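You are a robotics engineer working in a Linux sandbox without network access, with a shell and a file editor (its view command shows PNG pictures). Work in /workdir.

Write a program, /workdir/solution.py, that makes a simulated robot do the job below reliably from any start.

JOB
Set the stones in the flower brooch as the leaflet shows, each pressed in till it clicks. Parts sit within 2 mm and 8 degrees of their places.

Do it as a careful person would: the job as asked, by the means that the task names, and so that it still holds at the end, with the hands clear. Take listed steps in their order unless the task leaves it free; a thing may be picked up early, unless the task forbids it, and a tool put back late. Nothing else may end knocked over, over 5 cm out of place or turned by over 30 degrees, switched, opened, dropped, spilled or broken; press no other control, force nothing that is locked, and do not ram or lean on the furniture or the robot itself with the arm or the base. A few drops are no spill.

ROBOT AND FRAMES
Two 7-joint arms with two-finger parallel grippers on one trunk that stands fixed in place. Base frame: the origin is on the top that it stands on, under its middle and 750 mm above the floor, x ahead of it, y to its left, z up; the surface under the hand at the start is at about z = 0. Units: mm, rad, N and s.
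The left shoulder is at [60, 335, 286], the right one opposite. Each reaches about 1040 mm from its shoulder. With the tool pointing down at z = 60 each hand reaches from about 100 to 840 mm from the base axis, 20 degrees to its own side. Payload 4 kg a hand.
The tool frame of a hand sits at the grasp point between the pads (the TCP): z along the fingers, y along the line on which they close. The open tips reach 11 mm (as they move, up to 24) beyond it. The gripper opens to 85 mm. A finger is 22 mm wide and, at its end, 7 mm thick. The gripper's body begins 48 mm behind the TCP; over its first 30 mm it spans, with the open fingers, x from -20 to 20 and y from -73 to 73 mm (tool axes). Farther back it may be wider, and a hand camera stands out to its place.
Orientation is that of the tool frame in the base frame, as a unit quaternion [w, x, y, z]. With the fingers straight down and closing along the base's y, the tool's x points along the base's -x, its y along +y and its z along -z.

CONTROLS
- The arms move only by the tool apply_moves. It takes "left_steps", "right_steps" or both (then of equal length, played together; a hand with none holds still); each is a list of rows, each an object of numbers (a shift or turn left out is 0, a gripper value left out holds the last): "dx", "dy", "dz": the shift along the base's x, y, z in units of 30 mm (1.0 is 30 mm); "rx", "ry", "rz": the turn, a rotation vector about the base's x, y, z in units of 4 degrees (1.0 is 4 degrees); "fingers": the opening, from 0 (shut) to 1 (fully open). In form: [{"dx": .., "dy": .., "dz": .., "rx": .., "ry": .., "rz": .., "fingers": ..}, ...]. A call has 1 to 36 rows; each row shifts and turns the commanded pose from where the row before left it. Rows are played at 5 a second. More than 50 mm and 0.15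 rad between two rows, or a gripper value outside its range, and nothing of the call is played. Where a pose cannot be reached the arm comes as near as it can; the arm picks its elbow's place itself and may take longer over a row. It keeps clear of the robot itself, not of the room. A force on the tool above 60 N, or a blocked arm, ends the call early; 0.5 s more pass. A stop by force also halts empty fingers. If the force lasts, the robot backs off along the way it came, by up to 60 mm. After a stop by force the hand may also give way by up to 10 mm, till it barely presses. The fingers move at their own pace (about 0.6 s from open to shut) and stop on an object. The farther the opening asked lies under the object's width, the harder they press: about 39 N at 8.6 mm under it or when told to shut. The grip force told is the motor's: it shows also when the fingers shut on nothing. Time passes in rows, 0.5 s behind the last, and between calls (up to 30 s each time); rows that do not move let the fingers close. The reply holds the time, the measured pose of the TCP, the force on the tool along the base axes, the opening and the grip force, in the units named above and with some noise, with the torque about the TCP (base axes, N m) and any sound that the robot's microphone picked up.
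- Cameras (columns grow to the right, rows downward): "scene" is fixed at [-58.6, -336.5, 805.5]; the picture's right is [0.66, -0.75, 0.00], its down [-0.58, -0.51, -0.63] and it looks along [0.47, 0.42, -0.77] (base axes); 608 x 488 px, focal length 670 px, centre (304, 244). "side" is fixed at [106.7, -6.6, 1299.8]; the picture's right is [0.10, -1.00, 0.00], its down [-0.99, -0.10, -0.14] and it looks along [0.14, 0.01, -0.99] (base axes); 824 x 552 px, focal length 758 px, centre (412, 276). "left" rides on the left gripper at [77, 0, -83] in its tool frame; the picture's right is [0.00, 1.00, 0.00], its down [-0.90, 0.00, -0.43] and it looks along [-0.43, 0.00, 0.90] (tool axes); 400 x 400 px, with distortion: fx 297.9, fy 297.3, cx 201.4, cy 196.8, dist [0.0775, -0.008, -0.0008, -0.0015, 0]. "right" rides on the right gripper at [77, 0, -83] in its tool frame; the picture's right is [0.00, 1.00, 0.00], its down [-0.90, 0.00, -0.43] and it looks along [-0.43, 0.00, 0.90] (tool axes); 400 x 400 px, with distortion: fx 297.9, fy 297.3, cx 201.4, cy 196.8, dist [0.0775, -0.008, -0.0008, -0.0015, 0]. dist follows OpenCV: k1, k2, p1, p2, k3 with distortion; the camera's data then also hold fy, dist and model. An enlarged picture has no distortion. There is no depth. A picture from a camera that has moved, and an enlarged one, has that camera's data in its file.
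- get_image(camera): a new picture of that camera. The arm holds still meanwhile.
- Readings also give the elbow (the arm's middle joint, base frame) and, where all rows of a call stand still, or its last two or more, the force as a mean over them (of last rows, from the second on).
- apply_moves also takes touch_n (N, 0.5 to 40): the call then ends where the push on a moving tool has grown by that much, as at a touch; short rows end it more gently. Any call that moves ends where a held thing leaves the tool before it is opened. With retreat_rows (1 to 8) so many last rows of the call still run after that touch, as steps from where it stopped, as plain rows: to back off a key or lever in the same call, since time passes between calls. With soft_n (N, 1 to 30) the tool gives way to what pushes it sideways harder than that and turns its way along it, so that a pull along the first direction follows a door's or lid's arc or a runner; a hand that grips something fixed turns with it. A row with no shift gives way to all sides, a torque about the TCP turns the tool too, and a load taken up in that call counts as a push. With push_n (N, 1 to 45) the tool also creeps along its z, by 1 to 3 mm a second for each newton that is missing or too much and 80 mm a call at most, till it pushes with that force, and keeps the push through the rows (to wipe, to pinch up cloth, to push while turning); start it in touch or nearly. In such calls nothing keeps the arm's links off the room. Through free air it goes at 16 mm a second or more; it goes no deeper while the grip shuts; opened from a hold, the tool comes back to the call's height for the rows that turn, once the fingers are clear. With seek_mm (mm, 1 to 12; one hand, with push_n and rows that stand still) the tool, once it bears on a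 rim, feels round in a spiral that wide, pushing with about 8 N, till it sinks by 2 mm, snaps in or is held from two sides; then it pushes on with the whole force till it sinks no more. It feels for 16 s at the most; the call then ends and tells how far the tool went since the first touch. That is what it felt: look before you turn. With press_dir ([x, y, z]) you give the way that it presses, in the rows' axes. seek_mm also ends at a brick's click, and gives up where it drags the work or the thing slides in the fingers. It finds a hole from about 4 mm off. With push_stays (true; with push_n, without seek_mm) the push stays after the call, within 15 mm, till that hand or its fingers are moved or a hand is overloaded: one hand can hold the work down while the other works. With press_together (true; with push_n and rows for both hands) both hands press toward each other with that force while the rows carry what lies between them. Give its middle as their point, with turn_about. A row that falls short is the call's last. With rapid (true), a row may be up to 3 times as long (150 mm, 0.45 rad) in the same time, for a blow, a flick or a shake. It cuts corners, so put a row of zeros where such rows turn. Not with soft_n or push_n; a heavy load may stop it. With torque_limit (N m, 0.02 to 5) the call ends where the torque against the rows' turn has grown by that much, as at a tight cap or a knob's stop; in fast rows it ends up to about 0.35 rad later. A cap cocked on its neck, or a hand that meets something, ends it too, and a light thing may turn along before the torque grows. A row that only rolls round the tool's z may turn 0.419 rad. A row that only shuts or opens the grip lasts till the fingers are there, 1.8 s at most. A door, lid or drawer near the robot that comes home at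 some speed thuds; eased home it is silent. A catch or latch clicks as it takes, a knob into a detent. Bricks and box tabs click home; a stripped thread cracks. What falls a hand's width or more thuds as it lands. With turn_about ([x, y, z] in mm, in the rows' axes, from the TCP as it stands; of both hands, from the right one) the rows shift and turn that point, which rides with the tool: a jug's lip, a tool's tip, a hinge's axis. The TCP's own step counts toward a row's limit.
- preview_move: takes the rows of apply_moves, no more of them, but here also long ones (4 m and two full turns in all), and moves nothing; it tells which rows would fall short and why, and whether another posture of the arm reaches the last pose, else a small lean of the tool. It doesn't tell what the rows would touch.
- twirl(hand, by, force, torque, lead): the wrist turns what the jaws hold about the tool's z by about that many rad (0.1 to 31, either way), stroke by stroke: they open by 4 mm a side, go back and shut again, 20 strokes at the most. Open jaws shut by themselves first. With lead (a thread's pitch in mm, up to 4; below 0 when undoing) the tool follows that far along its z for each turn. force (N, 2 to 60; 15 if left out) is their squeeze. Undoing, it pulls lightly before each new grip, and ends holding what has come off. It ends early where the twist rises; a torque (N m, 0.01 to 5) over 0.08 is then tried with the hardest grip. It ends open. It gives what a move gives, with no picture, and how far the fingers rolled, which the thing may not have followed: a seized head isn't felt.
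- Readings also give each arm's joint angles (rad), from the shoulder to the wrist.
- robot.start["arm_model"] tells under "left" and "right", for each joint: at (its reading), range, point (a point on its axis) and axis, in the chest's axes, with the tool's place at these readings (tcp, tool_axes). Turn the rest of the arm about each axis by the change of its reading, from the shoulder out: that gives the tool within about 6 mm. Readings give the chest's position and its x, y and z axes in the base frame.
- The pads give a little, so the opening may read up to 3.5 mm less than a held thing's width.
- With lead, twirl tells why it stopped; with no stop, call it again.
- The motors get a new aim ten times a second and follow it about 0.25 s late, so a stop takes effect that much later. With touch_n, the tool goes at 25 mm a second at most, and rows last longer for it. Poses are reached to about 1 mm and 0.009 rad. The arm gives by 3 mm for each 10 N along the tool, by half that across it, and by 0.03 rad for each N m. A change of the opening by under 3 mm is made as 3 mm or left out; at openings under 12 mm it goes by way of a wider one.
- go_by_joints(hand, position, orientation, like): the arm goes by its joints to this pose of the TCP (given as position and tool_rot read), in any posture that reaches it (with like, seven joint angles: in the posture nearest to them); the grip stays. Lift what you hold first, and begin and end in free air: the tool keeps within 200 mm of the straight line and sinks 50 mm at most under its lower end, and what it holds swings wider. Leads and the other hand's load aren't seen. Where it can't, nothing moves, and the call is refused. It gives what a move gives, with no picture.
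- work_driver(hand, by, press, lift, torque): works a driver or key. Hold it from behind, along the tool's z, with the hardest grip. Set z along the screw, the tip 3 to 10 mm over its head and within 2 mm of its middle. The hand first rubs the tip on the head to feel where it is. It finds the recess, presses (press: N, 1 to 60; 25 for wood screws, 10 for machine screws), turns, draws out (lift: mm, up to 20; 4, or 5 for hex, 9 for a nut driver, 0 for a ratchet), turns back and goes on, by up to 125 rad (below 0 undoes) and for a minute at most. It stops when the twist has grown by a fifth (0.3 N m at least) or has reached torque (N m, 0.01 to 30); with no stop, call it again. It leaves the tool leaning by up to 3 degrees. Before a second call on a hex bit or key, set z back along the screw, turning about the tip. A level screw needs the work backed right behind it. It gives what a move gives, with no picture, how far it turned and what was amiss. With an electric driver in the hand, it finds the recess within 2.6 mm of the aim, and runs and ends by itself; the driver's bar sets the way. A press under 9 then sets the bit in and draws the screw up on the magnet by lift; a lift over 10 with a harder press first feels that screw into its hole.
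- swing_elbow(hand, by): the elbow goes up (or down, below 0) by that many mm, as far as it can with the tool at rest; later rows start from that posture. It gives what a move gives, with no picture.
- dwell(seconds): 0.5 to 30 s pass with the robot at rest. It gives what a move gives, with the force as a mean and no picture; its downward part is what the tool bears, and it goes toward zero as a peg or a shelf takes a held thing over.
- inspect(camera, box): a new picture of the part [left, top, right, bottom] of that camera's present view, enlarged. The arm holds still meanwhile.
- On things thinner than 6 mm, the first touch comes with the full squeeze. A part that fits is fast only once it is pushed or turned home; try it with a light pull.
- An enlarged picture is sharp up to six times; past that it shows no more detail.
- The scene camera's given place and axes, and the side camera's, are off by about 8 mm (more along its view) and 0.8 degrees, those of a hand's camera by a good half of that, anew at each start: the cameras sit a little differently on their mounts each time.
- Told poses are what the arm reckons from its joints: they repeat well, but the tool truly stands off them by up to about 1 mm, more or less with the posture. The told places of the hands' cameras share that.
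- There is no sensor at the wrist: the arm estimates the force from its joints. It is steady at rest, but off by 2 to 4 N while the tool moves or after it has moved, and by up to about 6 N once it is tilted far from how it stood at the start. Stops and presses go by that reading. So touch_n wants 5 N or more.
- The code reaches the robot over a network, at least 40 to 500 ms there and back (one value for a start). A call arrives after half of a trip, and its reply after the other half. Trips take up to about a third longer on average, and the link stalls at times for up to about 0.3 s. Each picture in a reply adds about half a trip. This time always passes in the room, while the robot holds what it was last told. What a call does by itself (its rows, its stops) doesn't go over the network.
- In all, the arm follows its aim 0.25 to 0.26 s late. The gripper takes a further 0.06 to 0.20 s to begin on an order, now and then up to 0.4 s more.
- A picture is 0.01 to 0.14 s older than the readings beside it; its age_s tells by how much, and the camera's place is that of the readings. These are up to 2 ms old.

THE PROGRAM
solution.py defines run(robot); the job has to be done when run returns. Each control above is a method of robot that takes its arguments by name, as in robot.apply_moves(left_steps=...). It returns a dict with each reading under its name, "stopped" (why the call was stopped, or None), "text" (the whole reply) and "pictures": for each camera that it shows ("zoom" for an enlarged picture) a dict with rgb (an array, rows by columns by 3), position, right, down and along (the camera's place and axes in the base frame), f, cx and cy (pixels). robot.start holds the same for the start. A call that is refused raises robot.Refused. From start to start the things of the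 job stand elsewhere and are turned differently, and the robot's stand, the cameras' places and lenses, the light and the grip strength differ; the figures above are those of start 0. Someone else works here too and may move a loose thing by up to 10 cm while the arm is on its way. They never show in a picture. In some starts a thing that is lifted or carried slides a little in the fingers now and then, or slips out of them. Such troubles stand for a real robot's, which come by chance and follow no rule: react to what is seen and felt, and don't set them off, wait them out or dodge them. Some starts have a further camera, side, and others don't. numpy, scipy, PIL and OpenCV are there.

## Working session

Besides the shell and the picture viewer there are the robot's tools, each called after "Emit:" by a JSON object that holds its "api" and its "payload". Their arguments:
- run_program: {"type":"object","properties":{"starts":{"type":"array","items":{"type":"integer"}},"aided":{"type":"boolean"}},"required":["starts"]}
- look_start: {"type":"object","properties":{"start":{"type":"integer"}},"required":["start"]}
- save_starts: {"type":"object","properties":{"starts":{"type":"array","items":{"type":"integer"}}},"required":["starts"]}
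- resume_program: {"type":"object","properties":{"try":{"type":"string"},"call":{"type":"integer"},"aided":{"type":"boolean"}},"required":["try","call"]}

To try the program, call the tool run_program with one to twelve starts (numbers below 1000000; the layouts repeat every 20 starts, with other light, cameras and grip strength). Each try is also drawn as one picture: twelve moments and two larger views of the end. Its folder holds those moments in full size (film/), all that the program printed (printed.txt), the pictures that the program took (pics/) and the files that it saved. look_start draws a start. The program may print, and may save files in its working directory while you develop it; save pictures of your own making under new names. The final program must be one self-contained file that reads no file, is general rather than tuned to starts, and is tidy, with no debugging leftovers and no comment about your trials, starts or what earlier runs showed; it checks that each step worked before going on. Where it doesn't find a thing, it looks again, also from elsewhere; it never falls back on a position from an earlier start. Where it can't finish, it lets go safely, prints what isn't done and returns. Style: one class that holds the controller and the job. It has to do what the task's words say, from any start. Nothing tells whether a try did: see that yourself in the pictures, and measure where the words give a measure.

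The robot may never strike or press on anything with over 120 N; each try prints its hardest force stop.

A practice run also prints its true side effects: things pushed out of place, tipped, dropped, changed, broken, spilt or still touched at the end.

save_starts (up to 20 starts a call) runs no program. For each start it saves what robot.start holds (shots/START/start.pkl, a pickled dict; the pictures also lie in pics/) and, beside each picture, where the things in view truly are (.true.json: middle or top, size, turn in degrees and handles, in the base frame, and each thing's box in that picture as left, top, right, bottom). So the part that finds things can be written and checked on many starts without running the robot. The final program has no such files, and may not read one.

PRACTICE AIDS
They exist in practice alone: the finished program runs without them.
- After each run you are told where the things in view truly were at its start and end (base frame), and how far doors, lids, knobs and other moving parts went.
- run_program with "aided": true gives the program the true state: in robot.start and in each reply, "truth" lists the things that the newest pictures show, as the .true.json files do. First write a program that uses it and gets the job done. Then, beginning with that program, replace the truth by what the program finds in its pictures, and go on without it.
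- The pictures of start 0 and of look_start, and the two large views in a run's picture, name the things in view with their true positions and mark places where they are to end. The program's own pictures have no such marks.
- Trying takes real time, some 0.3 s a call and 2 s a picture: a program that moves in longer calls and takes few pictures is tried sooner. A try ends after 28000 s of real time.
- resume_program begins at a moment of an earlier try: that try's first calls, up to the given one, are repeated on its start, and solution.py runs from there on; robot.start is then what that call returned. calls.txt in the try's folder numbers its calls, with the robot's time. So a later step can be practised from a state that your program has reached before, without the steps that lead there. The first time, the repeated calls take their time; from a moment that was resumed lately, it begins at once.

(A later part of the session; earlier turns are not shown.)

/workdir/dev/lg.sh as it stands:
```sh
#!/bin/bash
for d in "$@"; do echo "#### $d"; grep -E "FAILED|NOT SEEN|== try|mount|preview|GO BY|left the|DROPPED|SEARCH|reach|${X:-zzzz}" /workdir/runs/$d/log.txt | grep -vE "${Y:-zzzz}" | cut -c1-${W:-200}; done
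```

Emit:
{"api": "run_program", "payload": {"starts": [212,320,321,322,323,324,325,326], "aided": true}}

```text
start 212: the program ran to its end; ended at 462 s after 314 calls; force stops 0; side effects: none; picture: runs/021_start212/film.png
truly, at the start (base frame, mm): petal stone middle [377.0, -66.0, 18.0], turned -19.0 degrees; petal stone middle [351.0, -286.0, 18.0], turned -39.0 degrees; petal stone middle [379.0, 17.0, 18.0], turned 167.0 degrees; petal stone middle [295.0, 135.0, 18.0], turned -90.0 degrees; petal stone middle [413.0, -188.0, 18.0], turned 17.0 degrees; petal stone middle [260.0, 62.0, 18.0], turned -105.0 degrees; centre stone middle [329.0, 31.0, 18.0], turned 46.0 degrees; leaf stone middle [198.0, -38.0, 18.0], turned 176.0 degrees; brooch leaflet middle [553.0, -165.0, 133.0], turned -89.0 degrees; brooch frame middle [286.0, -50.0, 33.0], turned -90.0 degrees; brooch work board middle [300.0, -50.0, 17.0], turned -90.0 degrees; bead hank middle [593.0, 405.0, 17.0], turned 4.0 degrees; sample bead tub middle [590.0, 450.0, 23.0], turned -86.0 degrees
truly, at the end (base frame, mm): petal stone middle [332.0, -37.0, 37.0], turned -31.0 degrees; petal stone middle [331.0, -66.0, 37.0], turned -32.0 degrees; petal stone middle [282.0, -36.0, 37.0], turned 119.0 degrees; petal stone middle [281.0, -65.0, 37.0], turned -90.0 degrees; petal stone middle [306.0, -80.0, 37.0], turned 29.0 degrees; petal stone middle [307.0, -22.0, 37.0], turned -97.0 degrees; centre stone middle [307.0, -51.0, 40.0], turned 59.0 degrees; leaf stone middle [248.0, -71.0, 37.0], turned -92.0 degrees; brooch leaflet middle [553.0, -165.0, 133.0], turned -89.0 degrees; bead hank middle [593.0, 405.0, 17.0], turned 4.0 degrees; sample bead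 tub middle [590.0, 450.0, 23.0], turned -86.0 degrees; bead hank middle [587.0, 495.0, 17.0], turned 4.0 degrees
filled 8 tries [0, 0, 0, 0, 0, 0, 0, 0]

start 320: the program ran to its end; ended at 585 s after 352 calls; force stops 0; side effects: none; picture: runs/021_start320/film.png
truly, at the start (base frame, mm): petal stone middle [411.0, 174.0, 18.0], turned -179.0 degrees; petal stone middle [229.0, 121.0, 18.0], turned 142.0 degrees; petal stone middle [439.0, -156.0, 6.0], turned -138.0 degrees; petal stone middle [311.0, 155.0, 18.0], turned 45.0 degrees; petal stone middle [376.0, 58.0, 18.0], turned 108.0 degrees; petal stone middle [221.0, 181.0, 18.0], turned -54.0 degrees; centre stone middle [403.0, 3.0, 18.0], turned 171.0 degrees; leaf stone middle [124.0, -10.0, 6.0], turned 106.0 degrees; brooch leaflet middle [578.0, -57.0, 133.0], turned -91.0 degrees; brooch frame middle [286.0, -50.0, 33.0], turned -90.0 degrees; brooch work board middle [300.0, -50.0, 17.0], turned -90.0 degrees; bead hank middle [593.0, 405.0, 17.0], turned 4.0 degrees; sample bead tub middle [590.0, 450.0, 23.0], turned -86.0 degrees
truly, at the end (base frame, mm): petal stone middle [305.0, -79.0, 37.0], turned -180.0 degrees; petal stone middle [305.0, -21.0, 37.0], turned 120.0 degrees; petal stone middle [280.0, -35.0, 37.0], turned -150.0 degrees; petal stone middle [280.0, -64.0, 37.0], turned 32.0 degrees; petal stone middle [330.0, -35.0, 37.0], turned 90.0 degrees; petal stone middle [330.0, -64.0, 37.0], turned -61.0 degrees; centre stone middle [305.0, -50.0, 40.0], turned 180.0 degrees; leaf stone middle [247.0, -71.0, 37.0], turned 90.0 degrees; bead hank middle [593.0, 405.0, 17.0], turned 4.0 degrees; sample bead tub middle [590.0, 450.0, 23.0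], turned -86.0 degrees; bead hank middle [587.0, 495.0, 17.0], turned 4.0 degrees
filled 8 tries [0, 0, 0, 0, 0, 0, 0, 0]

start 321: the program ran to its end; ended at 652 s after 389 calls; force stops 0; side effects: none; picture: runs/021_start321/film.png
truly, at the start (base frame, mm): petal stone middle [409.0, 207.0, 18.0], turned 76.0 degrees; petal stone middle [268.0, 124.0, 18.0], turned -70.0 degrees; petal stone middle [324.0, -170.0, 18.0], turned -21.0 degrees; petal stone middle [409.0, 21.0, 18.0], turned 137.0 degrees; petal stone middle [445.0, 30.0, 6.0], turned -92.0 degrees; petal stone middle [270.0, 324.0, 6.0], turned -43.0 degrees; centre stone middle [356.0, 132.0, 18.0], turned -75.0 degrees; leaf stone middle [241.0, -108.0, 18.0], turned 94.0 degrees; brooch leaflet middle [577.0, 16.0, 133.0], turned -89.0 degrees; brooch frame middle [286.0, 50.0, 33.0], turned -90.0 degrees; brooch work board middle [300.0, 50.0, 17.0], turned -90.0 degrees
truly, at the end (base frame, mm): petal stone middle [283.0, 64.0, 37.0], turned 90.0 degrees; petal stone middle [308.0, 78.0, 37.0], turned -58.0 degrees; petal stone middle [307.0, 20.0, 37.0], turned -32.0 degrees; petal stone middle [282.0, 35.0, 37.0], turned 120.0 degrees; petal stone middle [333.0, 63.0, 37.0], turned -61.0 degrees; petal stone middle [333.0, 34.0, 37.0], turned 179.0 degrees; centre stone middle [308.0, 49.0, 40.0], turned -91.0 degrees; leaf stone middle [250.0, 29.0, 37.0], turned 89.0 degrees; spare tape roll middle [600.0, -470.0, 24.0], turned 90.0 degrees; bead hank middle [593.0, 505.0, 17.0], turned 4.0 degrees; pink t-shirt middle [275.0, -488.0, 26.0], its own corners (two of the hem, then the upper outer ends) [[220.0, -511.0, 6.0], [245.0, -464.0, 2.0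], [284.0, -522.0, 1.0], [273.0, -342.0, 7.0]], the middle of its top edge [314.0, -450.0, 2.0], 20% lying open
filled 8 tries [0, 0, 0, 1, 0, 0, 0, 0]

start 322: the program ran to its end; ended at 631 s after 389 calls; force stops 0; side effects: none; picture: runs/021_start322/film.png
truly, at the start (base frame, mm): petal stone middle [458.0, 117.0, 6.0], turned 106.0 degrees; petal stone middle [198.0, 84.0, 18.0], turned 103.0 degrees; petal stone middle [395.0, -125.0, 18.0], turned -165.0 degrees; petal stone middle [391.0, 88.0, 18.0], turned 131.0 degrees; petal stone middle [318.0, 121.0, 18.0], turned -20.0 degrees; petal stone middle [392.0, 247.0, 6.0], turned -112.0 degrees; centre stone middle [302.0, 82.0, 18.0], turned 123.0 degrees; leaf stone middle [212.0, -209.0, 18.0], turned -54.0 degrees; brooch leaflet middle [576.0, -7.0, 133.0], turned -90.0 degrees; brooch frame middle [286.0, -50.0, 33.0], turned -90.0 degrees; brooch work board middle [300.0, -50.0, 17.0], turned -90.0 degrees; bead hank middle [593.0, 405.0, 17.0], turned 4.0 degrees
truly, at the end (base frame, mm): petal stone middle [307.0, -80.0, 37.0], turned 150.0 degrees; petal stone middle [308.0, -22.0, 37.0], turned 90.0 degrees; petal stone middle [333.0, -37.0, 37.0], turned 179.0 degrees; petal stone middle [282.0, -65.0, 37.0], turned 119.0 degrees; petal stone middle [283.0, -36.0, 37.0], turned 29.0 degrees; petal stone middle [332.0, -66.0, 37.0], turned -91.0 degrees; centre stone middle [308.0, -51.0, 40.0], turned 119.0 degrees; leaf stone middle [249.0, -71.0, 37.0], turned -91.0 degrees; bead hank middle [593.0, 405.0, 17.0], turned 4.0 degrees; sample bead tub middle [590.0, 450.0, 23.0], turned -86.0 degrees; bead hank middle [587.0, 495.0, 17.0], turned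 4.0 degrees
filled 8 tries [0, 0, 1, 0, 0, 0, 0, 0]

start 323: the program ran to its end; ended at 568 s after 314 calls; force stops 0; side effects: none; picture: runs/021_start323/film.png
truly, at the start (base frame, mm): petal stone middle [373.0, 126.0, 18.0], turned 82.0 degrees; petal stone middle [275.0, -289.0, 6.0], turned -102.0 degrees; petal stone middle [337.0, -172.0, 18.0], turned 71.0 degrees; petal stone middle [327.0, -75.0, 18.0], turned 6.0 degrees; petal stone middle [279.0, -127.0, 18.0], turned 142.0 degrees; petal stone middle [318.0, 249.0, 18.0], turned -38.0 degrees; centre stone middle [266.0, 145.0, 18.0], turned 124.0 degrees; leaf stone middle [-9.0, -130.0, 6.0], turned 83.0 degrees; brooch leaflet middle [511.0, 64.0, 133.0], turned -94.0 degrees; brooch frame middle [236.0, 0.0, 33.0], turned -90.0 degrees; brooch work board middle [250.0, 0.0, 17.0], turned -90.0 degrees; spare tape roll middle [550.0, -520.0, 24.0], turned 90.0 degrees; bead hank middle [543.0, 455.0, 17.0], turned 4.0 degrees
truly, at the end (base frame, mm): petal stone middle [232.0, 15.0, 37.0], turned 91.0 degrees; petal stone middle [283.0, -13.0, 37.0], turned -91.0 degrees; petal stone middle [258.0, -28.0, 37.0], turned 61.0 degrees; petal stone middle [257.0, 30.0, 37.0], turned 1.0 degrees; petal stone middle [282.0, 16.0, 37.0], turned 151.0 degrees; petal stone middle [232.0, -14.0, 37.0], turned -60.0 degrees; centre stone middle [257.0, 1.0, 40.0], turned 120.0 degrees; leaf stone middle [200.0, -21.0, 37.0], turned 90.0 degrees; bead hank middle [543.0, 455.0, 17.0], turned 4.0 degrees; spare tape roll middle [550.0, -520.0, 24.0], turned 90.0 degrees; sample bead tub middle [540.0, 500.0, 23.0], turned -86.0 degrees; bead hank middle [537.0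, 545.0, 17.0], turned 4.0 degrees
filled 8 tries [0, 0, 0, 0, 0, 0, 0, 0]

start 324: the program ran to its end; ended at 583 s after 351 calls; force stops 0; side effects: none; picture: runs/021_start324/film.png
truly, at the start (base frame, mm): petal stone middle [272.0, -121.0, 18.0], turned 97.0 degrees; petal stone middle [144.0, 201.0, 18.0], turned 155.0 degrees; petal stone middle [236.0, 134.0, 18.0], turned -17.0 degrees; petal stone middle [289.0, -26.0, 18.0], turned -91.0 degrees; petal stone middle [324.0, 249.0, 18.0], turned 92.0 degrees; petal stone middle [286.0, 349.0, 6.0], turned 51.0 degrees; centre stone middle [299.0, 127.0, 18.0], turned 75.0 degrees; leaf stone middle [15.0, -104.0, 6.0], turned 164.0 degrees; brooch leaflet middle [515.0, 148.0, 133.0], turned -86.0 degrees; brooch frame middle [236.0, 50.0, 33.0], turned -90.0 degrees; brooch work board middle [250.0, 50.0, 17.0], turned -90.0 degrees; bead hank middle [543.0, 505.0, 17.0], turned 4.0 degrees; sample bead tub middle [540.0, 550.0, 23.0], turned -86.0 degrees; bead hank middle [537.0, 595.0, 17.0], turned 4.0 degrees
truly, at the end (base frame, mm): petal stone middle [231.0, 65.0, 37.0], turned 91.0 degrees; petal stone middle [231.0, 36.0, 37.0], turned 151.0 degrees; petal stone middle [281.0, 66.0, 37.0], turned -60.0 degrees; petal stone middle [255.0, 80.0, 37.0], turned -89.0 degrees; petal stone middle [256.0, 22.0, 37.0], turned 91.0 degrees; petal stone middle [281.0, 37.0, 37.0], turned 30.0 degrees; centre stone middle [256.0, 51.0, 40.0], turned 91.0 degrees; leaf stone middle [198.0, 29.0, 37.0], turned 90.0 degrees; spare tape roll middle [550.0, -470.0, 24.0], turned 90.0 degrees; brooch leaflet middle [515.0, 148.0, 133.0], turned -86.0 degrees; bead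 hank middle [543.0, 505.0, 17.0], turned 4.0 degrees; sample bead tub middle [540.0, 550.0, 23.0], turned -86.0 degrees
filled 8 tries [0, 0, 0, 0, 0, 0, 1, 0]

start 325: the program ran to its end; ended at 600 s after 306 calls; force stops 0; side effects: none; picture: runs/021_start325/film.png
truly, at the start (base frame, mm): petal stone middle [410.0, 38.0, 18.0], turned -43.0 degrees; petal stone middle [248.0, 147.0, 18.0], turned -99.0 degrees; petal stone middle [372.0, -16.0, 18.0], turned -84.0 degrees; petal stone middle [421.0, 166.0, 18.0], turned -130.0 degrees; petal stone middle [308.0, -61.0, 18.0], turned 12.0 degrees; petal stone middle [263.0, -145.0, 18.0], turned -107.0 degrees; centre stone middle [333.0, 248.0, 18.0], turned -29.0 degrees; leaf stone middle [216.0, -23.0, 18.0], turned 97.0 degrees; brooch leaflet middle [564.0, 28.0, 133.0], turned -91.0 degrees; brooch frame middle [286.0, 50.0, 33.0], turned -90.0 degrees; bead hank middle [593.0, 505.0, 17.0], turned 4.0 degrees; brooch work board middle [300.0, 50.0, 17.0], turned -90.0 degrees; sample bead tub middle [590.0, 550.0, 23.0], turned -86.0 degrees; bead hank middle [587.0, 595.0, 17.0], turned 4.0 degrees
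truly, at the end (base frame, mm): petal stone middle [305.0, 19.0, 37.0], turned -62.0 degrees; petal stone middle [307.0, 77.0, 37.0], turned -120.0 degrees; petal stone middle [331.0, 62.0, 37.0], turned -31.0 degrees; petal stone middle [281.0, 34.0, 37.0], turned -151.0 degrees; petal stone middle [281.0, 63.0, 37.0], turned -1.0 degrees; petal stone middle [331.0, 33.0, 37.0], turned -92.0 degrees; centre stone middle [306.0, 48.0, 40.0], turned -32.0 degrees; leaf stone middle [248.0, 28.0, 37.0], turned 88.0 degrees; spare tape roll middle [600.0, -470.0, 24.0], turned 90.0 degrees; bead hank middle [593.0, 505.0, 17.0], turned 4.0 degrees; pink t-shirt middle [275.0, -488.0, 26.0], its own corners (two of the hem, then the upper outer ends) [[220.0, -511.0, 6.0], [245.0, -464.0, 2.0], [284.0, -522.0, 1.0], [273.0, -342.0, 7.0]], the middle of its top edge [314.0, -450.0, 2.0], 20% lying open
filled 8 tries [0, 0, 0, 0, 0, 0, 0, 0]

start 326: the program ran to its end; ended at 515 s after 310 calls; force stops 0; side effects: none; picture: runs/021_start326/film.png
truly, at the start (base frame, mm): petal stone middle [304.0, 150.0, 18.0], turned 99.0 degrees; petal stone middle [181.0, -159.0, 18.0], turned -90.0 degrees; petal stone middle [443.0, -16.0, 6.0], turned 173.0 degrees; petal stone middle [326.0, -20.0, 18.0], turned 87.0 degrees; petal stone middle [320.0, -154.0, 18.0], turned -17.0 degrees; petal stone middle [334.0, 289.0, 18.0], turned 68.0 degrees; centre stone middle [411.0, 273.0, 18.0], turned -108.0 degrees; leaf stone middle [246.0, -98.0, 18.0], turned 125.0 degrees; bead hank middle [593.0, 505.0, 17.0], turned 4.0 degrees; sample bead tub middle [590.0, 550.0, 23.0], turned -86.0 degrees; brooch leaflet middle [565.0, 50.0,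 133.0], turned -90.0 degrees; bead hank middle [587.0, 595.0, 17.0], turned 4.0 degrees; brooch frame middle [286.0, 50.0, 33.0], turned -90.0 degrees; brooch work board middle [300.0, 50.0, 17.0], turned -90.0 degrees
truly, at the end (base frame, mm): petal stone middle [333.0, 65.0, 37.0], turned 90.0 degrees; petal stone middle [283.0, 36.0, 37.0], turned -90.0 degrees; petal stone middle [283.0, 65.0, 37.0], turned -59.0 degrees; petal stone middle [308.0, 80.0, 37.0], turned -90.0 degrees; petal stone middle [308.0, 22.0, 37.0], turned -30.0 degrees; petal stone middle [333.0, 36.0, 37.0], turned 60.0 degrees; centre stone middle [308.0, 51.0, 40.0], turned -120.0 degrees; leaf stone middle [250.0, 30.0, 37.0], turned 89.0 degrees; spare tape roll middle [600.0, -470.0, 24.0], turned 90.0 degrees; bead hank middle [593.0, 505.0, 17.0], turned 4.0 degrees; pink t-shirt middle [275.0, -488.0, 26.0], its own corners (two of the hem, then the upper outer ends) [[220.0, -511.0, 6.0], [246.0, -464.0, 2.0], [284.0, -521.0, 1.0], [274.0, -342.0, 7.0]], the middle of its top edge [315.0, -450.0, 2.0], 20% lying open
filled 8 tries [0, 0, 0, 0, 0, 0, 0, 0]
```

```bash
cd /workdir/dev; Y="True filled|GO BY" W=170 ./lg.sh 021_start212 021_start32{0,1,2,3,4,5,6}; grep -c "snap\|click" ../runs/021_start*/log.txt; grep -h "mount" ../runs/01[458]_*/log.txt | awk -F'[][]' '{print $6}' | awk '{m=sqrt($1^2+$2^2); if(m>8.5) print $0, m}'
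```

```text
#### 021_start212
[29] mount right 7 0.15 [-0.34  0.01  0.06] [-1.7  5.6 10.6] [290.76 -50.77   0.06] -0.0
[59] mount left 7 0.26 [ 0.45 -0.27  0.14] [-1.7  0.2 -4.8] [290.35 -48.53   0.05] -0.02
#### 021_start320
[29] mount right 7 0.26 [-0.14 -0.02 -0.2 ] [-2.8 -2.8  8.4] [291.56 -49.38  -0.1 ] 0.13
[59] mount left 7 0.42 [-0.31 -0.08 -0.1 ] [-3.4 -0.2 -6. ] [289.53 -48.49  -0.06] 0.09
[115] == try 1 pink True  t=182
[319] == try 7 green True  t=522
#### 021_start321
[29] mount right 7 0.35 [ 0.03 -0.32 -0.6 ] [-1.8 -3.1 -1.8] [291.22  49.48   0.31] 0.08
[59] mount left 7 0.18 [-0.22 -0.28 -0.03] [2.7 1.7 3.3] [288.1   51.02   1.3 ] -0.09
[176]    cup [ 0.4 -2.2  0.7] purple mid [307.1  78.5  40.2] tilt 1 yaw 90 low 33.9 merit 109/0.89 | truth [[306.0, 78.0, 39.0], -61.0, 0] NOT SEEN IN SETTING
[176] == try 3 purple False  t=271
[196] == try 3 purple True  t=312
[274] == try 5 purple True  t=440
[292] == try 5 purple True  t=477
#### 021_start322
[29] mount right 7 0.2 [-0.37  0.09 -0.17] [-1.6 -0.2  1. ] [290.17 -51.34   0.94] -0.05
[59] mount left 7 0.12 [-0.13  0.11 -0.29] [ 1.9 -3.6  1.8] [290.39 -49.15   0.16] 0.07
[144] == try 2 pink True  t=220
[148] EXAMINE FAILED pink [ 259. -154.   19.] -1.0
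[148] == try 2 pink False  t=225
[179] == try 2 pink True  t=279
[197] == try 2 pink True  t=315
#### 021_start323
[29] mount right 7 0.3 [-0.28  0.26  0.34] [1.  2.5 4.8] [239.3    1.94   0.55] 0.01
[59] mount left 7 0.22 [-0.59  0.01  0.36] [-0.1 -5.7 -1.1] [240.21  -1.91  -0.34] -0.11
#### 021_start324
[29] mount right 7 0.14 [0.15 0.06 0.55] [-2.3 -1.5 -2.9] [240.25  51.27   0.01] -0.06
[59] mount left 7 0.21 [ 0.22  0.39 -0.2 ] [2.4 3.1 2.9] [238.93  50.11   0.15] 0.08
[237] == try 5 purple True  t=383
[270] EXAMINE FAILED amber [300. 128.  19.] 0.0
[270] == try 6 amber False  t=429
[318] == try 7 green True  t=520
#### 021_start325
[29] mount right 7 0.18 [-0.28  0.78 -0.04] [  1.2   2.3 -12.7] [291.09  50.05  -0.33] 0.16
[59] mount left 7 0.14 [-0.13  0.45 -0.2 ] [-1.3  2.4 -0.9] [289.04  50.1    0.7 ] 0.14
#### 021_start326
[29] mount right 7 0.18 [-0.01  0.09 -0.31] [ 4.3 -3.2  6.4] [289.82  49.59   0.02] -0.01
[59] mount left 7 0.36 [0.42 0.1  0.3 ] [-2.4  5.7 -7.8] [290.41  50.09   0.72] 0.04
../runs/021_start212/log.txt:8
../runs/021_start320/log.txt:8
../runs/021_start321/log.txt:8
../runs/021_start322/log.txt:8
../runs/021_start323/log.txt:8
../runs/021_start324/log.txt:8
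../runs/021_start325/log.txt:8
../runs/021_start326/log.txt:8
```

```bash
cd /workdir/runs/021_start321; awk -F'[][]' '$2>=152 && $2<=228' log.txt | cut -c1-210
```

```text
[153] == try 2 pink True filled t=238
[160] pose purple mid [269.3 124.   18.9] tilt 0 yaw -10 low 12.6 merit 81/0.67 | truth [[268.0, 124.0, 18.0], -70.0, 0] 2.2s
[161]   plan ('right', [270.0, 127.9, 16.5, -99.8, 0.0], 28.0, 'SET', [307.2, 81.7, 37.3, -90.4, 0.0], 0.0) 0.1s
[164]    pre shift [ 0.22 -0.42  0.3 ] purple mid [269.5 123.6  18.7] tilt 0 yaw -10 low 12.5 merit 106/0.81 | truth [[268.0, 124.0, 18.0], -70.0, 0]
[165]      feel 8.0 left 0.0 off [-0.32 -0.35 -0.58] z 15.9 [0.9, 0.3, 1.6]
[167]   pick [-3.58 -0.03  3.74] 17.9 21.6
[169]    frame True [0.95 2.5  0.35] [-0.04  0.05  0.91] 116
[170]    grip shift [ 0.99  0.27 -0.14] purple mid [308.    2.8  60.1] tilt 0 yaw -1 low 53.8 merit 83/0.72 | truth [[307.0, 3.0, 60.0], -61.0, 0]
[172]      feel 8.0 left 0.0 off [ 0.26 -0.14 -0.08] z 42.1 [-0.4, -0.4, 2.6]
[173]      feel 6.0 left 5.8 off [0.76 0.46 5.72] z 37.4 [1.7, -0.6, 2.9]
[176]    cup [ 0.4 -2.2  0.7] purple mid [307.1  78.5  40.2] tilt 1 yaw 90 low 33.9 merit 109/0.89 | truth [[306.0, 78.0, 39.0], -61.0, 0] NOT SEEN IN SETTING
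[176] == try 3 purple False  t=271
[185] pose purple mid [304.   78.8  40.1] tilt 0 yaw -1 low 33.8 merit 80/0.74 | truth [[306.0, 78.0, 39.0], -61.0, 0] 2.3s
[186]   plan ('left', [304.1, 87.8, 37.6, 89.2, 0.0], 25.5, 'PUT', [297.9, -54.0, 17.2, 90.0, 0.0], 6.3) 4.9s
[189]    pre shift [-0.18  0.04  0.03] purple mid [303.8  78.8  40.1] tilt 0 yaw -1 low 33.8 merit 107/0.86 | truth [[306.0, 78.0, 39.0], -61.0, 0]
[190]      feel 8.0 left 0.0 off [0.62 0.42 0.33] z 38.0 [-0.7, 0.2, -0.7]
[192]   pick [9.45 0.   4.17] 17.9 19.5
[194]      feel 6.0 left 4.1 off [-0.03 -0.64  4.05] z 17.2 [-2.9, 1.7, 0.6]
[196] == try 3 purple True  t=312
[203] pose purple mid [297.5 -63.1  19.6] tilt 0 yaw 0 low 13.4 merit 93/0.79 | truth [[299.0, -64.0, 18.0], -60.0, 0] 2.4s
[204]   plan ('left', [297.5, -59.1, 16.7, 90.3, 0.0], 28.0, 'SET', [303.6, 86.2, 38.5, 90.8, 0.0], 0.0) 0.1s
[207]    pre shift [-0.22  0.39  0.31] purple mid [297.3 -62.7  18.9] tilt 0 yaw 0 low 12.7 merit 111/0.88 | truth [[299.0, -64.0, 18.0], -60.0, 0]
[208]      feel 8.0 left 0.0 off [ 0.38 -0.36 -0.16] z 16.5 [-0.3, -0.6, -1.1]
[210]   pick [ 3.64 -0.01  4.14] 17.9 21.1
[212]    frame True [-0.12 -1.14  0.04] [-0.01  0.03 -1.26] 86
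[213]    grip shift [-1.01 -0.33 -0.07] purple mid [302.8 111.4  60.6] tilt 1 yaw 1 low 54.3 merit 94/0.78 | truth [[304.0, 110.0, 60.0], -59.0, 0]
[215]      feel 8.0 left 0.0 off [ 0.44  0.24 -0.38] z 42.9 [-0.5, 0.8, 0.5]
[216]      feel 6.0 left 4.2 off [0.24 0.24 4.22] z 37.0 [-1.1, 0.9, 1.1]
[219]    cup [ 0.7 -0.2 -0.5] purple mid [304.3  78.5  39.7] tilt 1 yaw 91 low 33.3 merit 101/0.81 | truth [[306.0, 78.0, 39.0], -59.0, 0] 
[222]      feel 8.0 left 0.0 off [-0.16 -0.34  0.06] z 49.0 [-1.5, 0.2, 0.3]
[223]      apply_moves ['heard: snap']
[223]      feel 24.0 left 18.7 off [-0.06 -0.94 18.66] z 43.1 [-0.4, 1.5, 1.2]
[225] == try 3 purple True filled t=356
```

Emit:
{"api": "run_program", "payload": {"starts": [327,328,329,330,331,332,333,334,335,336,337,338], "aided": true}}

```text
start 327: the program ran to its end; ended at 547 s after 308 calls; force stops 0; side effects: none; picture: runs/022_start327/film.png
truly, at the start (base frame, mm): petal stone middle [344.0, -103.0, 18.0], turned 22.0 degrees; petal stone middle [148.0, 137.0, 18.0], turned -59.0 degrees; petal stone middle [301.0, -215.0, 18.0], turned -77.0 degrees; petal stone middle [349.0, -40.0, 18.0], turned -153.0 degrees; petal stone middle [360.0, -261.0, 18.0], turned 95.0 degrees; petal stone middle [286.0, 197.0, 18.0], turned -103.0 degrees; centre stone middle [338.0, 164.0, 18.0], turned 78.0 degrees; leaf stone middle [141.0, -246.0, 18.0], turned 8.0 degrees; brooch leaflet middle [520.0, -73.0, 133.0], turned -91.0 degrees; spare tape roll middle [550.0, -570.0, 24.0], turned 90.0 degrees; brooch frame middle [236.0, -50.0, 33.0], turned -90.0 degrees; brooch work board middle [250.0, -50.0, 17.0], turned -90.0 degrees; bead hank middle [543.0, 405.0, 17.0], turned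 4.0 degrees
truly, at the end (base frame, mm): petal stone middle [279.0, -33.0, 37.0], turned 1.0 degrees; petal stone middle [230.0, -63.0, 37.0], turned -60.0 degrees; petal stone middle [229.0, -34.0, 37.0], turned -58.0 degrees; petal stone middle [254.0, -19.0, 37.0], turned -150.0 degrees; petal stone middle [255.0, -77.0, 37.0], turned 91.0 degrees; petal stone middle [280.0, -62.0, 37.0], turned -119.0 degrees; centre stone middle [254.0, -48.0, 40.0], turned 92.0 degrees; leaf stone middle [197.0, -71.0, 37.0], turned -89.0 degrees; bead hank middle [543.0, 405.0, 17.0], turned 4.0 degrees; sample bead tub middle [540.0, 450.0, 23.0], turned -86.0 degrees; bead hank middle [537.0, 495.0, 17.0], turned 4.0 degrees; spare tape roll middle [550.0, -570.0, 24.0], turned 90.0 degrees
filled 8 tries [0, 0, 0, 0, 0, 0, 0, 0]

start 328: the program ran to its end; ended at 652 s after 350 calls; force stops 0; side effects: none; picture: runs/022_start328/film.png
truly, at the start (base frame, mm): petal stone middle [386.0, 122.0, 18.0], turned 46.0 degrees; petal stone middle [240.0, -32.0, 18.0], turned 53.0 degrees; petal stone middle [392.0, -197.0, 18.0], turned 133.0 degrees; petal stone middle [385.0, 40.0, 18.0], turned 36.0 degrees; petal stone middle [323.0, -202.0, 18.0], turned -117.0 degrees; petal stone middle [216.0, 122.0, 18.0], turned 27.0 degrees; centre stone middle [422.0, 82.0, 18.0], turned -19.0 degrees; leaf stone middle [108.0, -84.0, 6.0], turned 14.0 degrees; brooch leaflet middle [558.0, -162.0, 133.0], turned -87.0 degrees; brooch frame middle [286.0, -100.0, 33.0], turned -90.0 degrees; brooch work board middle [300.0, -100.0, 17.0], turned -90.0 degrees; bead hank middle [593.0, 355.0, 17.0], turned 4.0 degrees; sample bead tub middle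 [590.0, 400.0, 23.0], turned -86.0 degrees; bead hank middle [587.0, 445.0, 17.0], turned 4.0 degrees; spare tape roll middle [600.0, -620.0, 24.0], turned 90.0 degrees
truly, at the end (base frame, mm): petal stone middle [306.0, -131.0, 37.0], turned 59.0 degrees; petal stone middle [307.0, -73.0, 37.0], turned 60.0 degrees; petal stone middle [281.0, -87.0, 37.0], turned 149.0 degrees; petal stone middle [281.0, -116.0, 37.0], turned 30.0 degrees; petal stone middle [332.0, -88.0, 37.0], turned -121.0 degrees; petal stone middle [331.0, -117.0, 37.0], turned 29.0 degrees; centre stone middle [306.0, -102.0, 40.0], turned -1.0 degrees; leaf stone middle [248.0, -122.0, 37.0], turned 88.0 degrees; brooch leaflet middle [558.0, -162.0, 133.0], turned -87.0 degrees; bead hank middle [593.0, 355.0, 17.0], turned 4.0 degrees; sample bead tub middle [590.0, 400.0, 23.0], turned -86.0 degrees; bead hank middle [587.0, 445.0, 17.0], turned 4.0 degrees
filled 8 tries [0, 0, 0, 0, 0, 0, 0, 0]

start 329: the program ran to its end; ended at 799 s after 465 calls; force stops 0; side effects: none; picture: runs/022_start329/film.png
truly, at the start (base frame, mm): petal stone middle [453.0, 105.0, 6.0], turned -105.0 degrees; petal stone middle [272.0, -24.0, 18.0], turned -26.0 degrees; petal stone middle [344.0, -172.0, 18.0], turned 178.0 degrees; petal stone middle [457.0, 140.0, 7.0], turned 37.0 degrees; petal stone middle [397.0, -10.0, 18.0], turned 36.0 degrees; petal stone middle [302.0, 283.0, 18.0], turned 2.0 degrees; centre stone middle [291.0, 166.0, 18.0], turned 12.0 degrees; leaf stone middle [213.0, -96.0, 18.0], turned -47.0 degrees; brooch leaflet middle [561.0, -34.0, 133.0], turned -90.0 degrees; brooch frame middle [286.0, 50.0, 33.0], turned -90.0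 degrees; brooch work board middle [300.0, 50.0, 17.0], turned -90.0 degrees; bead hank middle [593.0, 505.0, 17.0], turned 4.0 degrees
truly, at the end (base frame, mm): petal stone middle [278.0, 65.0, 37.0], turned -90.0 degrees; petal stone middle [303.0, 80.0, 37.0], turned 153.0 degrees; petal stone middle [303.0, 22.0, 37.0], turned 180.0 degrees; petal stone middle [278.0, 36.0, 37.0], turned 31.0 degrees; petal stone middle [328.0, 65.0, 37.0], turned 60.0 degrees; petal stone middle [328.0, 36.0, 37.0], turned -13.0 degrees; centre stone middle [303.0, 51.0, 40.0], turned -1.0 degrees; leaf stone middle [245.0, 30.0, 37.0], turned -91.0 degrees; spare tape roll middle [600.0, -470.0, 24.0], turned 90.0 degrees; bead hank middle [593.0, 505.0, 17.0], turned 4.0 degrees; pink t-shirt middle [275.0, -488.0, 26.0], its own corners (two of the hem, then the upper outer ends) [[220.0, -511.0, 6.0], [246.0, -464.0, 2.0], [284.0, -521.0, 1.0], [274.0, -342.0, 7.0]], the middle of its top edge [315.0, -450.0, 2.0], 20% lying open
filled 8 tries [2, 0, 0, 0, 1, 0, 0, 0]

start 330: the program ran to its end; ended at 480 s after 304 calls; force stops 0; side effects: none; picture: runs/022_start330/film.png
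truly, at the start (base frame, mm): petal stone middle [350.0, -23.0, 18.0], turned -22.0 degrees; petal stone middle [250.0, -65.0, 18.0], turned -90.0 degrees; petal stone middle [386.0, 116.0, 18.0], turned 155.0 degrees; petal stone middle [425.0, 153.0, 18.0], turned -28.0 degrees; petal stone middle [312.0, -55.0, 18.0], turned 177.0 degrees; petal stone middle [188.0, 217.0, 18.0], turned -131.0 degrees; centre stone middle [278.0, 245.0, 18.0], turned 61.0 degrees; leaf stone middle [172.0, -141.0, 18.0], turned -109.0 degrees; brooch frame middle [286.0, 50.0, 33.0], turned -90.0 degrees; brooch leaflet middle [556.0, 80.0, 133.0], turned -89.0 degrees; brooch work board middle [300.0, 50.0, 17.0], turned -90.0 degrees; bead hank middle [593.0, 505.0, 17.0], turned 4.0 degrees; sample bead tub middle [590.0, 550.0, 23.0], turned -86.0 degrees
truly, at the end (base frame, mm): petal stone middle [332.0, 66.0, 37.0], turned 61.0 degrees; petal stone middle [307.0, 80.0, 37.0], turned -89.0 degrees; petal stone middle [307.0, 22.0, 37.0], turned -179.0 degrees; petal stone middle [282.0, 36.0, 37.0], turned -27.0 degrees; petal stone middle [282.0, 65.0, 37.0], turned -180.0 degrees; petal stone middle [332.0, 37.0, 37.0], turned -148.0 degrees; centre stone middle [307.0, 51.0, 40.0], turned 60.0 degrees; leaf stone middle [249.0, 29.0, 37.0], turned -90.0 degrees; spare tape roll middle [600.0, -470.0, 24.0], turned 90.0 degrees; bead hank middle [593.0, 505.0, 17.0], turned 4.0 degrees; pink t-shirt middle [275.0, -488.0, 26.0], its own corners (two of the hem, then the upper outer ends) [[220.0, -511.0, 6.0], [245.0, -464.0, 2.0], [284.0, -522.0, 1.0], [273.0, -342.0, 7.0]], the middle of its top edge [314.0, -450.0, 2.0], 20% lying open
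filled 8 tries [0, 0, 0, 0, 0, 0, 0, 0]

start 331: the program ran to its end; ended at 583 s after 338 calls; force stops 0; side effects: none; picture: runs/022_start331/film.png
truly, at the start (base frame, mm): petal stone middle [363.0, 14.0, 18.0], turned 41.0 degrees; petal stone middle [163.0, -27.0, 18.0], turned -178.0 degrees; petal stone middle [288.0, -221.0, 18.0], turned -43.0 degrees; petal stone middle [359.0, -160.0, 18.0], turned -15.0 degrees; petal stone middle [330.0, -35.0, 18.0], turned 25.0 degrees; petal stone middle [146.0, 5.0, 18.0], turned 87.0 degrees; centre stone middle [239.0, 72.0, 18.0], turned -116.0 degrees; leaf stone middle [38.0, -148.0, 6.0], turned -165.0 degrees; brooch leaflet middle [504.0, -46.0, 133.0], turned -88.0 degrees; spare tape roll middle [550.0, -620.0, 24.0], turned 90.0 degrees; bead hank middle [543.0, 355.0, 17.0], turned 4.0 degrees; brooch frame middle [236.0, -100.0, 33.0], turned -90.0 degrees; brooch work board middle [250.0, -100.0, 17.0], turned -90.0 degrees; sample bead tub middle [540.0, 400.0, 23.0], turned -86.0 degrees
truly, at the end (base frame, mm): petal stone middle [256.0, -131.0, 37.0], turned 60.0 degrees; petal stone middle [257.0, -73.0, 37.0], turned 179.0 degrees; petal stone middle [232.0, -87.0, 37.0], turned -61.0 degrees; petal stone middle [231.0, -116.0, 37.0], turned -16.0 degrees; petal stone middle [282.0, -88.0, 37.0], turned 29.0 degrees; petal stone middle [281.0, -117.0, 37.0], turned 103.0 degrees; centre stone middle [256.0, -102.0, 40.0], turned -91.0 degrees; leaf stone middle [198.0, -122.0, 37.0], turned -91.0 degrees; bead hank middle [543.0, 355.0, 17.0], turned 4.0 degrees; sample bead tub middle [540.0, 400.0, 23.0], turned -86.0 degrees; bead hank middle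 [537.0, 445.0, 17.0], turned 4.0 degrees
filled 8 tries [0, 0, 0, 0, 0, 0, 2, 0]

start 332: the program ran to its end; ended at 469 s after 306 calls; force stops 0; side effects: none; picture: runs/022_start332/film.png
truly, at the start (base frame, mm): petal stone middle [377.0, -66.0, 18.0], turned -19.0 degrees; petal stone middle [351.0, -286.0, 18.0], turned -39.0 degrees; petal stone middle [379.0, 17.0, 18.0], turned 167.0 degrees; petal stone middle [295.0, 135.0, 18.0], turned -90.0 degrees; petal stone middle [413.0, -188.0, 18.0], turned 17.0 degrees; petal stone middle [260.0, 62.0, 18.0], turned -105.0 degrees; centre stone middle [329.0, 31.0, 18.0], turned 46.0 degrees; leaf stone middle [198.0, -38.0, 18.0], turned 176.0 degrees; brooch leaflet middle [553.0, -165.0, 133.0], turned -89.0 degrees; brooch frame middle [286.0, -50.0, 33.0], turned -90.0 degrees; brooch work board middle [300.0, -50.0, 17.0], turned -90.0 degrees; spare tape roll middle [600.0, -570.0, 24.0], turned 90.0 degrees
truly, at the end (base frame, mm): petal stone middle [330.0, -33.0, 37.0], turned -28.0 degrees; petal stone middle [331.0, -62.0, 37.0], turned -27.0 degrees; petal stone middle [280.0, -34.0, 37.0], turned 121.0 degrees; petal stone middle [281.0, -63.0, 37.0], turned -88.0 degrees; petal stone middle [306.0, -77.0, 37.0], turned 1.0 degrees; petal stone middle [305.0, -19.0, 37.0], turned -119.0 degrees; centre stone middle [305.0, -48.0, 40.0], turned 62.0 degrees; leaf stone middle [248.0, -71.0, 37.0], turned -89.0 degrees; brooch leaflet middle [553.0, -165.0, 133.0], turned -89.0 degrees; bead hank middle [593.0, 405.0, 17.0], turned 4.0 degrees; sample bead tub middle [590.0, 450.0, 23.0], turned -86.0 degrees; bead hank middle [587.0, 495.0, 17.0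], turned 4.0 degrees
filled 8 tries [0, 0, 0, 0, 0, 0, 0, 0]

start 333: the program ran to its end; ended at 588 s after 338 calls; force stops 0; side effects: none; picture: runs/022_start333/film.png
truly, at the start (base frame, mm): petal stone middle [364.0, -19.0, 18.0], turned 164.0 degrees; petal stone middle [178.0, -220.0, 6.0], turned 118.0 degrees; petal stone middle [436.0, -86.0, 9.0], turned -90.0 degrees; petal stone middle [293.0, 201.0, 18.0], turned 91.0 degrees; petal stone middle [360.0, -148.0, 18.0], turned 33.0 degrees; petal stone middle [223.0, -156.0, 18.0], turned 50.0 degrees; centre stone middle [399.0, 181.0, 18.0], turned 164.0 degrees; leaf stone middle [157.0, -148.0, 8.0], turned 111.0 degrees; brooch leaflet middle [567.0, 84.0, 133.0], turned -91.0 degrees; brooch frame middle [286.0, 50.0, 33.0], turned -90.0 degrees; brooch work board middle [300.0, 50.0, 17.0], turned -90.0 degrees
truly, at the end (base frame, mm): petal stone middle [331.0, 66.0, 37.0], turned 90.0 degrees; petal stone middle [331.0, 37.0, 37.0], turned 150.0 degrees; petal stone middle [281.0, 65.0, 37.0], turned -89.0 degrees; petal stone middle [306.0, 80.0, 37.0], turned 90.0 degrees; petal stone middle [306.0, 22.0, 37.0], turned 31.0 degrees; petal stone middle [281.0, 36.0, 37.0], turned 60.0 degrees; centre stone middle [306.0, 51.0, 40.0], turned 180.0 degrees; leaf stone middle [248.0, 29.0, 37.0], turned 91.0 degrees; spare tape roll middle [600.0, -470.0, 24.0], turned 90.0 degrees; bead hank middle [593.0, 505.0, 17.0], turned 4.0 degrees; pink t-shirt middle [275.0, -488.0, 26.0], its own corners (two of the hem, then the upper outer ends) [[220.0, -511.0, 6.0], [246.0, -464.0, 2.0], [284.0, -521.0, 1.0], [274.0, -342.0, 7.0]], the middle of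 its top edge [315.0, -450.0, 2.0], 20% lying open
filled 8 tries [0, 0, 0, 0, 0, 0, 0, 0]

start 334: the program ran to its end; ended at 658 s after 363 calls; force stops 0; side effects: none; picture: runs/022_start334/film.png
truly, at the start (base frame, mm): petal stone middle [421.0, -6.0, 18.0], turned 94.0 degrees; petal stone middle [240.0, -230.0, 6.0], turned 98.0 degrees; petal stone middle [382.0, -29.0, 18.0], turned 125.0 degrees; petal stone middle [303.0, -60.0, 18.0], turned -49.0 degrees; petal stone middle [400.0, 79.0, 18.0], turned 11.0 degrees; petal stone middle [195.0, 117.0, 18.0], turned -157.0 degrees; centre stone middle [280.0, 242.0, 18.0], turned -110.0 degrees; leaf stone middle [196.0, -77.0, 18.0], turned 25.0 degrees; brooch leaflet middle [555.0, 116.0, 133.0], turned -87.0 degrees; brooch frame middle [286.0, 50.0, 33.0], turned -90.0 degrees; brooch work board middle [300.0, 50.0, 17.0], turned -90.0 degrees; bead hank middle [593.0, 505.0, 17.0], turned 4.0 degrees; sample bead tub middle [590.0, 550.0, 23.0], turned -86.0 degrees; bead hank middle [587.0, 595.0, 17.0], turned 4.0 degrees
truly, at the end (base frame, mm): petal stone middle [307.0, 22.0, 37.0], turned 61.0 degrees; petal stone middle [332.0, 37.0, 37.0], turned 120.0 degrees; petal stone middle [282.0, 65.0, 37.0], turned 122.0 degrees; petal stone middle [307.0, 80.0, 37.0], turned -60.0 degrees; petal stone middle [332.0, 66.0, 37.0], turned 1.0 degrees; petal stone middle [282.0, 36.0, 37.0], turned -150.0 degrees; centre stone middle [307.0, 51.0, 40.0], turned -119.0 degrees; leaf stone middle [249.0, 29.0, 37.0], turned 90.0 degrees; spare tape roll middle [600.0, -470.0, 24.0], turned 90.0 degrees; brooch leaflet middle [555.0, 116.0, 133.0], turned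 -87.0 degrees; bead hank middle [593.0, 505.0, 17.0], turned 4.0 degrees; pink t-shirt middle [275.0, -488.0, 26.0], its own corners (two of the hem, then the upper outer ends) [[220.0, -511.0, 6.0], [245.0, -464.0, 2.0], [284.0, -522.0, 1.0], [273.0, -342.0, 7.0]], the middle of its top edge [314.0, -450.0, 2.0], 20% lying open
filled 8 tries [0, 0, 2, 0, 0, 0, 0, 0]

start 335: the program ran to its end; ended at 904 s after 527 calls; force stops 0; side effects: none; picture: runs/022_start335/film.png
truly, at the start (base frame, mm): petal stone middle [323.0, 174.0, 18.0], turned -21.0 degrees; petal stone middle [261.0, 134.0, 18.0], turned -82.0 degrees; petal stone middle [394.0, -219.0, 18.0], turned -78.0 degrees; petal stone middle [290.0, -172.0, 18.0], turned -37.0 degrees; petal stone middle [392.0, -29.0, 18.0], turned 28.0 degrees; petal stone middle [407.0, 227.0, 6.0], turned 42.0 degrees; centre stone middle [280.0, 27.0, 18.0], turned 106.0 degrees; leaf stone middle [204.0, -196.0, 18.0], turned 86.0 degrees; brooch leaflet middle [552.0, -99.0, 133.0], turned -89.0 degrees; brooch frame middle [286.0, -50.0, 33.0], turned -90.0 degrees; brooch work board middle [300.0, -50.0, 17.0], turned -90.0 degrees; bead hank middle [593.0, 405.0, 17.0], turned 4.0 degrees; spare tape roll middle [600.0, -570.0, 24.0], turned 90.0 degrees
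truly, at the end (base frame, mm): petal stone middle [307.0, -77.0, 37.0], turned 18.0 degrees; petal stone middle [281.0, -64.0, 37.0], turned -89.0 degrees; petal stone middle [281.0, -35.0, 37.0], turned -105.0 degrees; petal stone middle [305.0, -19.0, 37.0], turned -29.0 degrees; petal stone middle [331.0, -33.0, 37.0], turned 31.0 degrees; petal stone middle [332.0, -62.0, 37.0], turned -149.0 degrees; centre stone middle [306.0, -48.0, 40.0], turned 91.0 degrees; leaf stone middle [249.0, -71.0, 37.0], turned 91.0 degrees; bead hank middle [593.0, 405.0, 17.0], turned 4.0 degrees; sample bead tub middle [590.0, 450.0, 23.0], turned -86.0 degrees; bead hank middle [587.0, 495.0, 17.0], turned 4.0 degrees; brooch leaflet middle [552.0, -99.0, 133.0], turned -89.0 degrees
filled 8 tries [0, 0, 0, 0, 0, 3, 0, 2]

start 336: the program ran to its end; ended at 635 s after 309 calls; force stops 0; side effects: none; picture: runs/022_start336/film.png
truly, at the start (base frame, mm): petal stone middle [407.0, 118.0, 18.0], turned 95.0 degrees; petal stone middle [420.0, -343.0, 6.0], turned 2.0 degrees; petal stone middle [392.0, 36.0, 18.0], turned -56.0 degrees; petal stone middle [444.0, 6.0, 6.0], turned 31.0 degrees; petal stone middle [318.0, -127.0, 18.0], turned -24.0 degrees; petal stone middle [171.0, 28.0, 18.0], turned -180.0 degrees; centre stone middle [277.0, -147.0, 18.0], turned 140.0 degrees; leaf stone middle [187.0, -211.0, 18.0], turned 128.0 degrees; brooch leaflet middle [577.0, 33.0, 133.0], turned -90.0 degrees; brooch frame middle [286.0, -50.0, 33.0], turned -90.0 degrees; brooch work board middle [300.0, -50.0, 17.0], turned -90.0 degrees; spare tape roll middle [600.0, -570.0, 24.0], turned 90.0 degrees
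truly, at the end (base frame, mm): petal stone middle [308.0, -78.0, 37.0], turned 90.0 degrees; petal stone middle [333.0, -64.0, 37.0], turned 0.0 degrees; petal stone middle [283.0, -35.0, 37.0], turned -60.0 degrees; petal stone middle [283.0, -64.0, 37.0], turned -106.0 degrees; petal stone middle [333.0, -35.0, 37.0], turned -90.0 degrees; petal stone middle [308.0, -20.0, 37.0], turned -179.0 degrees; centre stone middle [308.0, -49.0, 40.0], turned 150.0 degrees; leaf stone middle [250.0, -71.0, 37.0], turned 90.0 degrees; bead hank middle [593.0, 405.0, 17.0], turned 4.0 degrees; sample bead tub middle [590.0, 450.0, 23.0], turned -86.0 degrees; bead hank middle [587.0, 495.0, 17.0], turned 4.0 degrees
filled 8 tries [0, 0, 0, 0, 0, 0, 0, 0]

start 337: the program ran to its end; ended at 582 s after 328 calls; force stops 0; side effects: none; picture: runs/022_start337/film.png
truly, at the start (base frame, mm): petal stone middle [353.0, -220.0, 18.0], turned 131.0 degrees; petal stone middle [142.0, 80.0, 18.0], turned -47.0 degrees; petal stone middle [286.0, -246.0, 18.0], turned -70.0 degrees; petal stone middle [295.0, -125.0, 18.0], turned -174.0 degrees; petal stone middle [373.0, 16.0, 18.0], turned -151.0 degrees; petal stone middle [93.0, 2.0, 8.0], turned 163.0 degrees; centre stone middle [353.0, 61.0, 18.0], turned 126.0 degrees; leaf stone middle [153.0, -170.0, 18.0], turned -92.0 degrees; brooch leaflet middle [510.0, -9.0, 133.0], turned -86.0 degrees; brooch frame middle [236.0, -50.0, 33.0], turned -90.0 degrees; brooch work board middle [250.0, -50.0, 17.0], turned -90.0 degrees
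truly, at the end (base frame, mm): petal stone middle [255.0, -78.0, 37.0], turned 121.0 degrees; petal stone middle [280.0, -63.0, 37.0], turned -59.0 degrees; petal stone middle [229.0, -35.0, 37.0], turned -59.0 degrees; petal stone middle [254.0, -20.0, 37.0], turned 1.0 degrees; petal stone middle [280.0, -34.0, 37.0], turned -149.0 degrees; petal stone middle [230.0, -64.0, 37.0], turned 62.0 degrees; centre stone middle [255.0, -49.0, 40.0], turned 121.0 degrees; leaf stone middle [197.0, -71.0, 37.0], turned -89.0 degrees; spare tape roll middle [550.0, -570.0, 24.0], turned 90.0 degrees
filled 8 tries [0, 0, 0, 0, 0, 0, 0, 0]

start 338: the program ran to its end; ended at 654 s after 376 calls; force stops 0; side effects: none; picture: runs/022_start338/film.png
truly, at the start (base frame, mm): petal stone middle [257.0, -165.0, 18.0], turned 136.0 degrees; petal stone middle [159.0, -170.0, 18.0], turned 46.0 degrees; petal stone middle [256.0, 80.0, 18.0], turned -13.0 degrees; petal stone middle [311.0, 201.0, 18.0], turned 33.0 degrees; petal stone middle [316.0, -165.0, 18.0], turned -169.0 degrees; petal stone middle [87.0, 46.0, 18.0], turned -31.0 degrees; centre stone middle [321.0, 126.0, 18.0], turned -50.0 degrees; leaf stone middle [91.0, -2.0, 18.0], turned 20.0 degrees; brooch leaflet middle [474.0, -19.0, 133.0], turned -87.0 degrees; spare tape roll middle [500.0, -520.0, 24.0], turned 90.0 degrees; brooch frame middle [186.0, 0.0, 33.0], turned -90.0 degrees; brooch work board middle [200.0, 0.0, 17.0], turned -90.0 degrees
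truly, at the end (base frame, mm): petal stone middle [206.0, -30.0, 37.0], turned 180.0 degrees; petal stone middle [181.0, -15.0, 37.0], turned 59.0 degrees; petal stone middle [232.0, 13.0, 37.0], turned -61.0 degrees; petal stone middle [232.0, -16.0, 37.0], turned 29.0 degrees; petal stone middle [182.0, 14.0, 37.0], turned 149.0 degrees; petal stone middle [207.0, 28.0, 37.0], turned -30.0 degrees; centre stone middle [207.0, -1.0, 40.0], turned -60.0 degrees; leaf stone middle [148.0, -21.0, 37.0], turned -91.0 degrees; bead hank middle [493.0, 455.0, 17.0], turned 4.0 degrees; spare tape roll middle [500.0, -520.0, 24.0], turned 90.0 degrees; sample bead tub middle [490.0, 500.0, 23.0], turned -86.0 degrees; bead hank middle [487.0, 545.0, 17.0], turned 4.0 degrees
filled 8 tries [0, 1, 1, 0, 0, 0, 0, 0]
```

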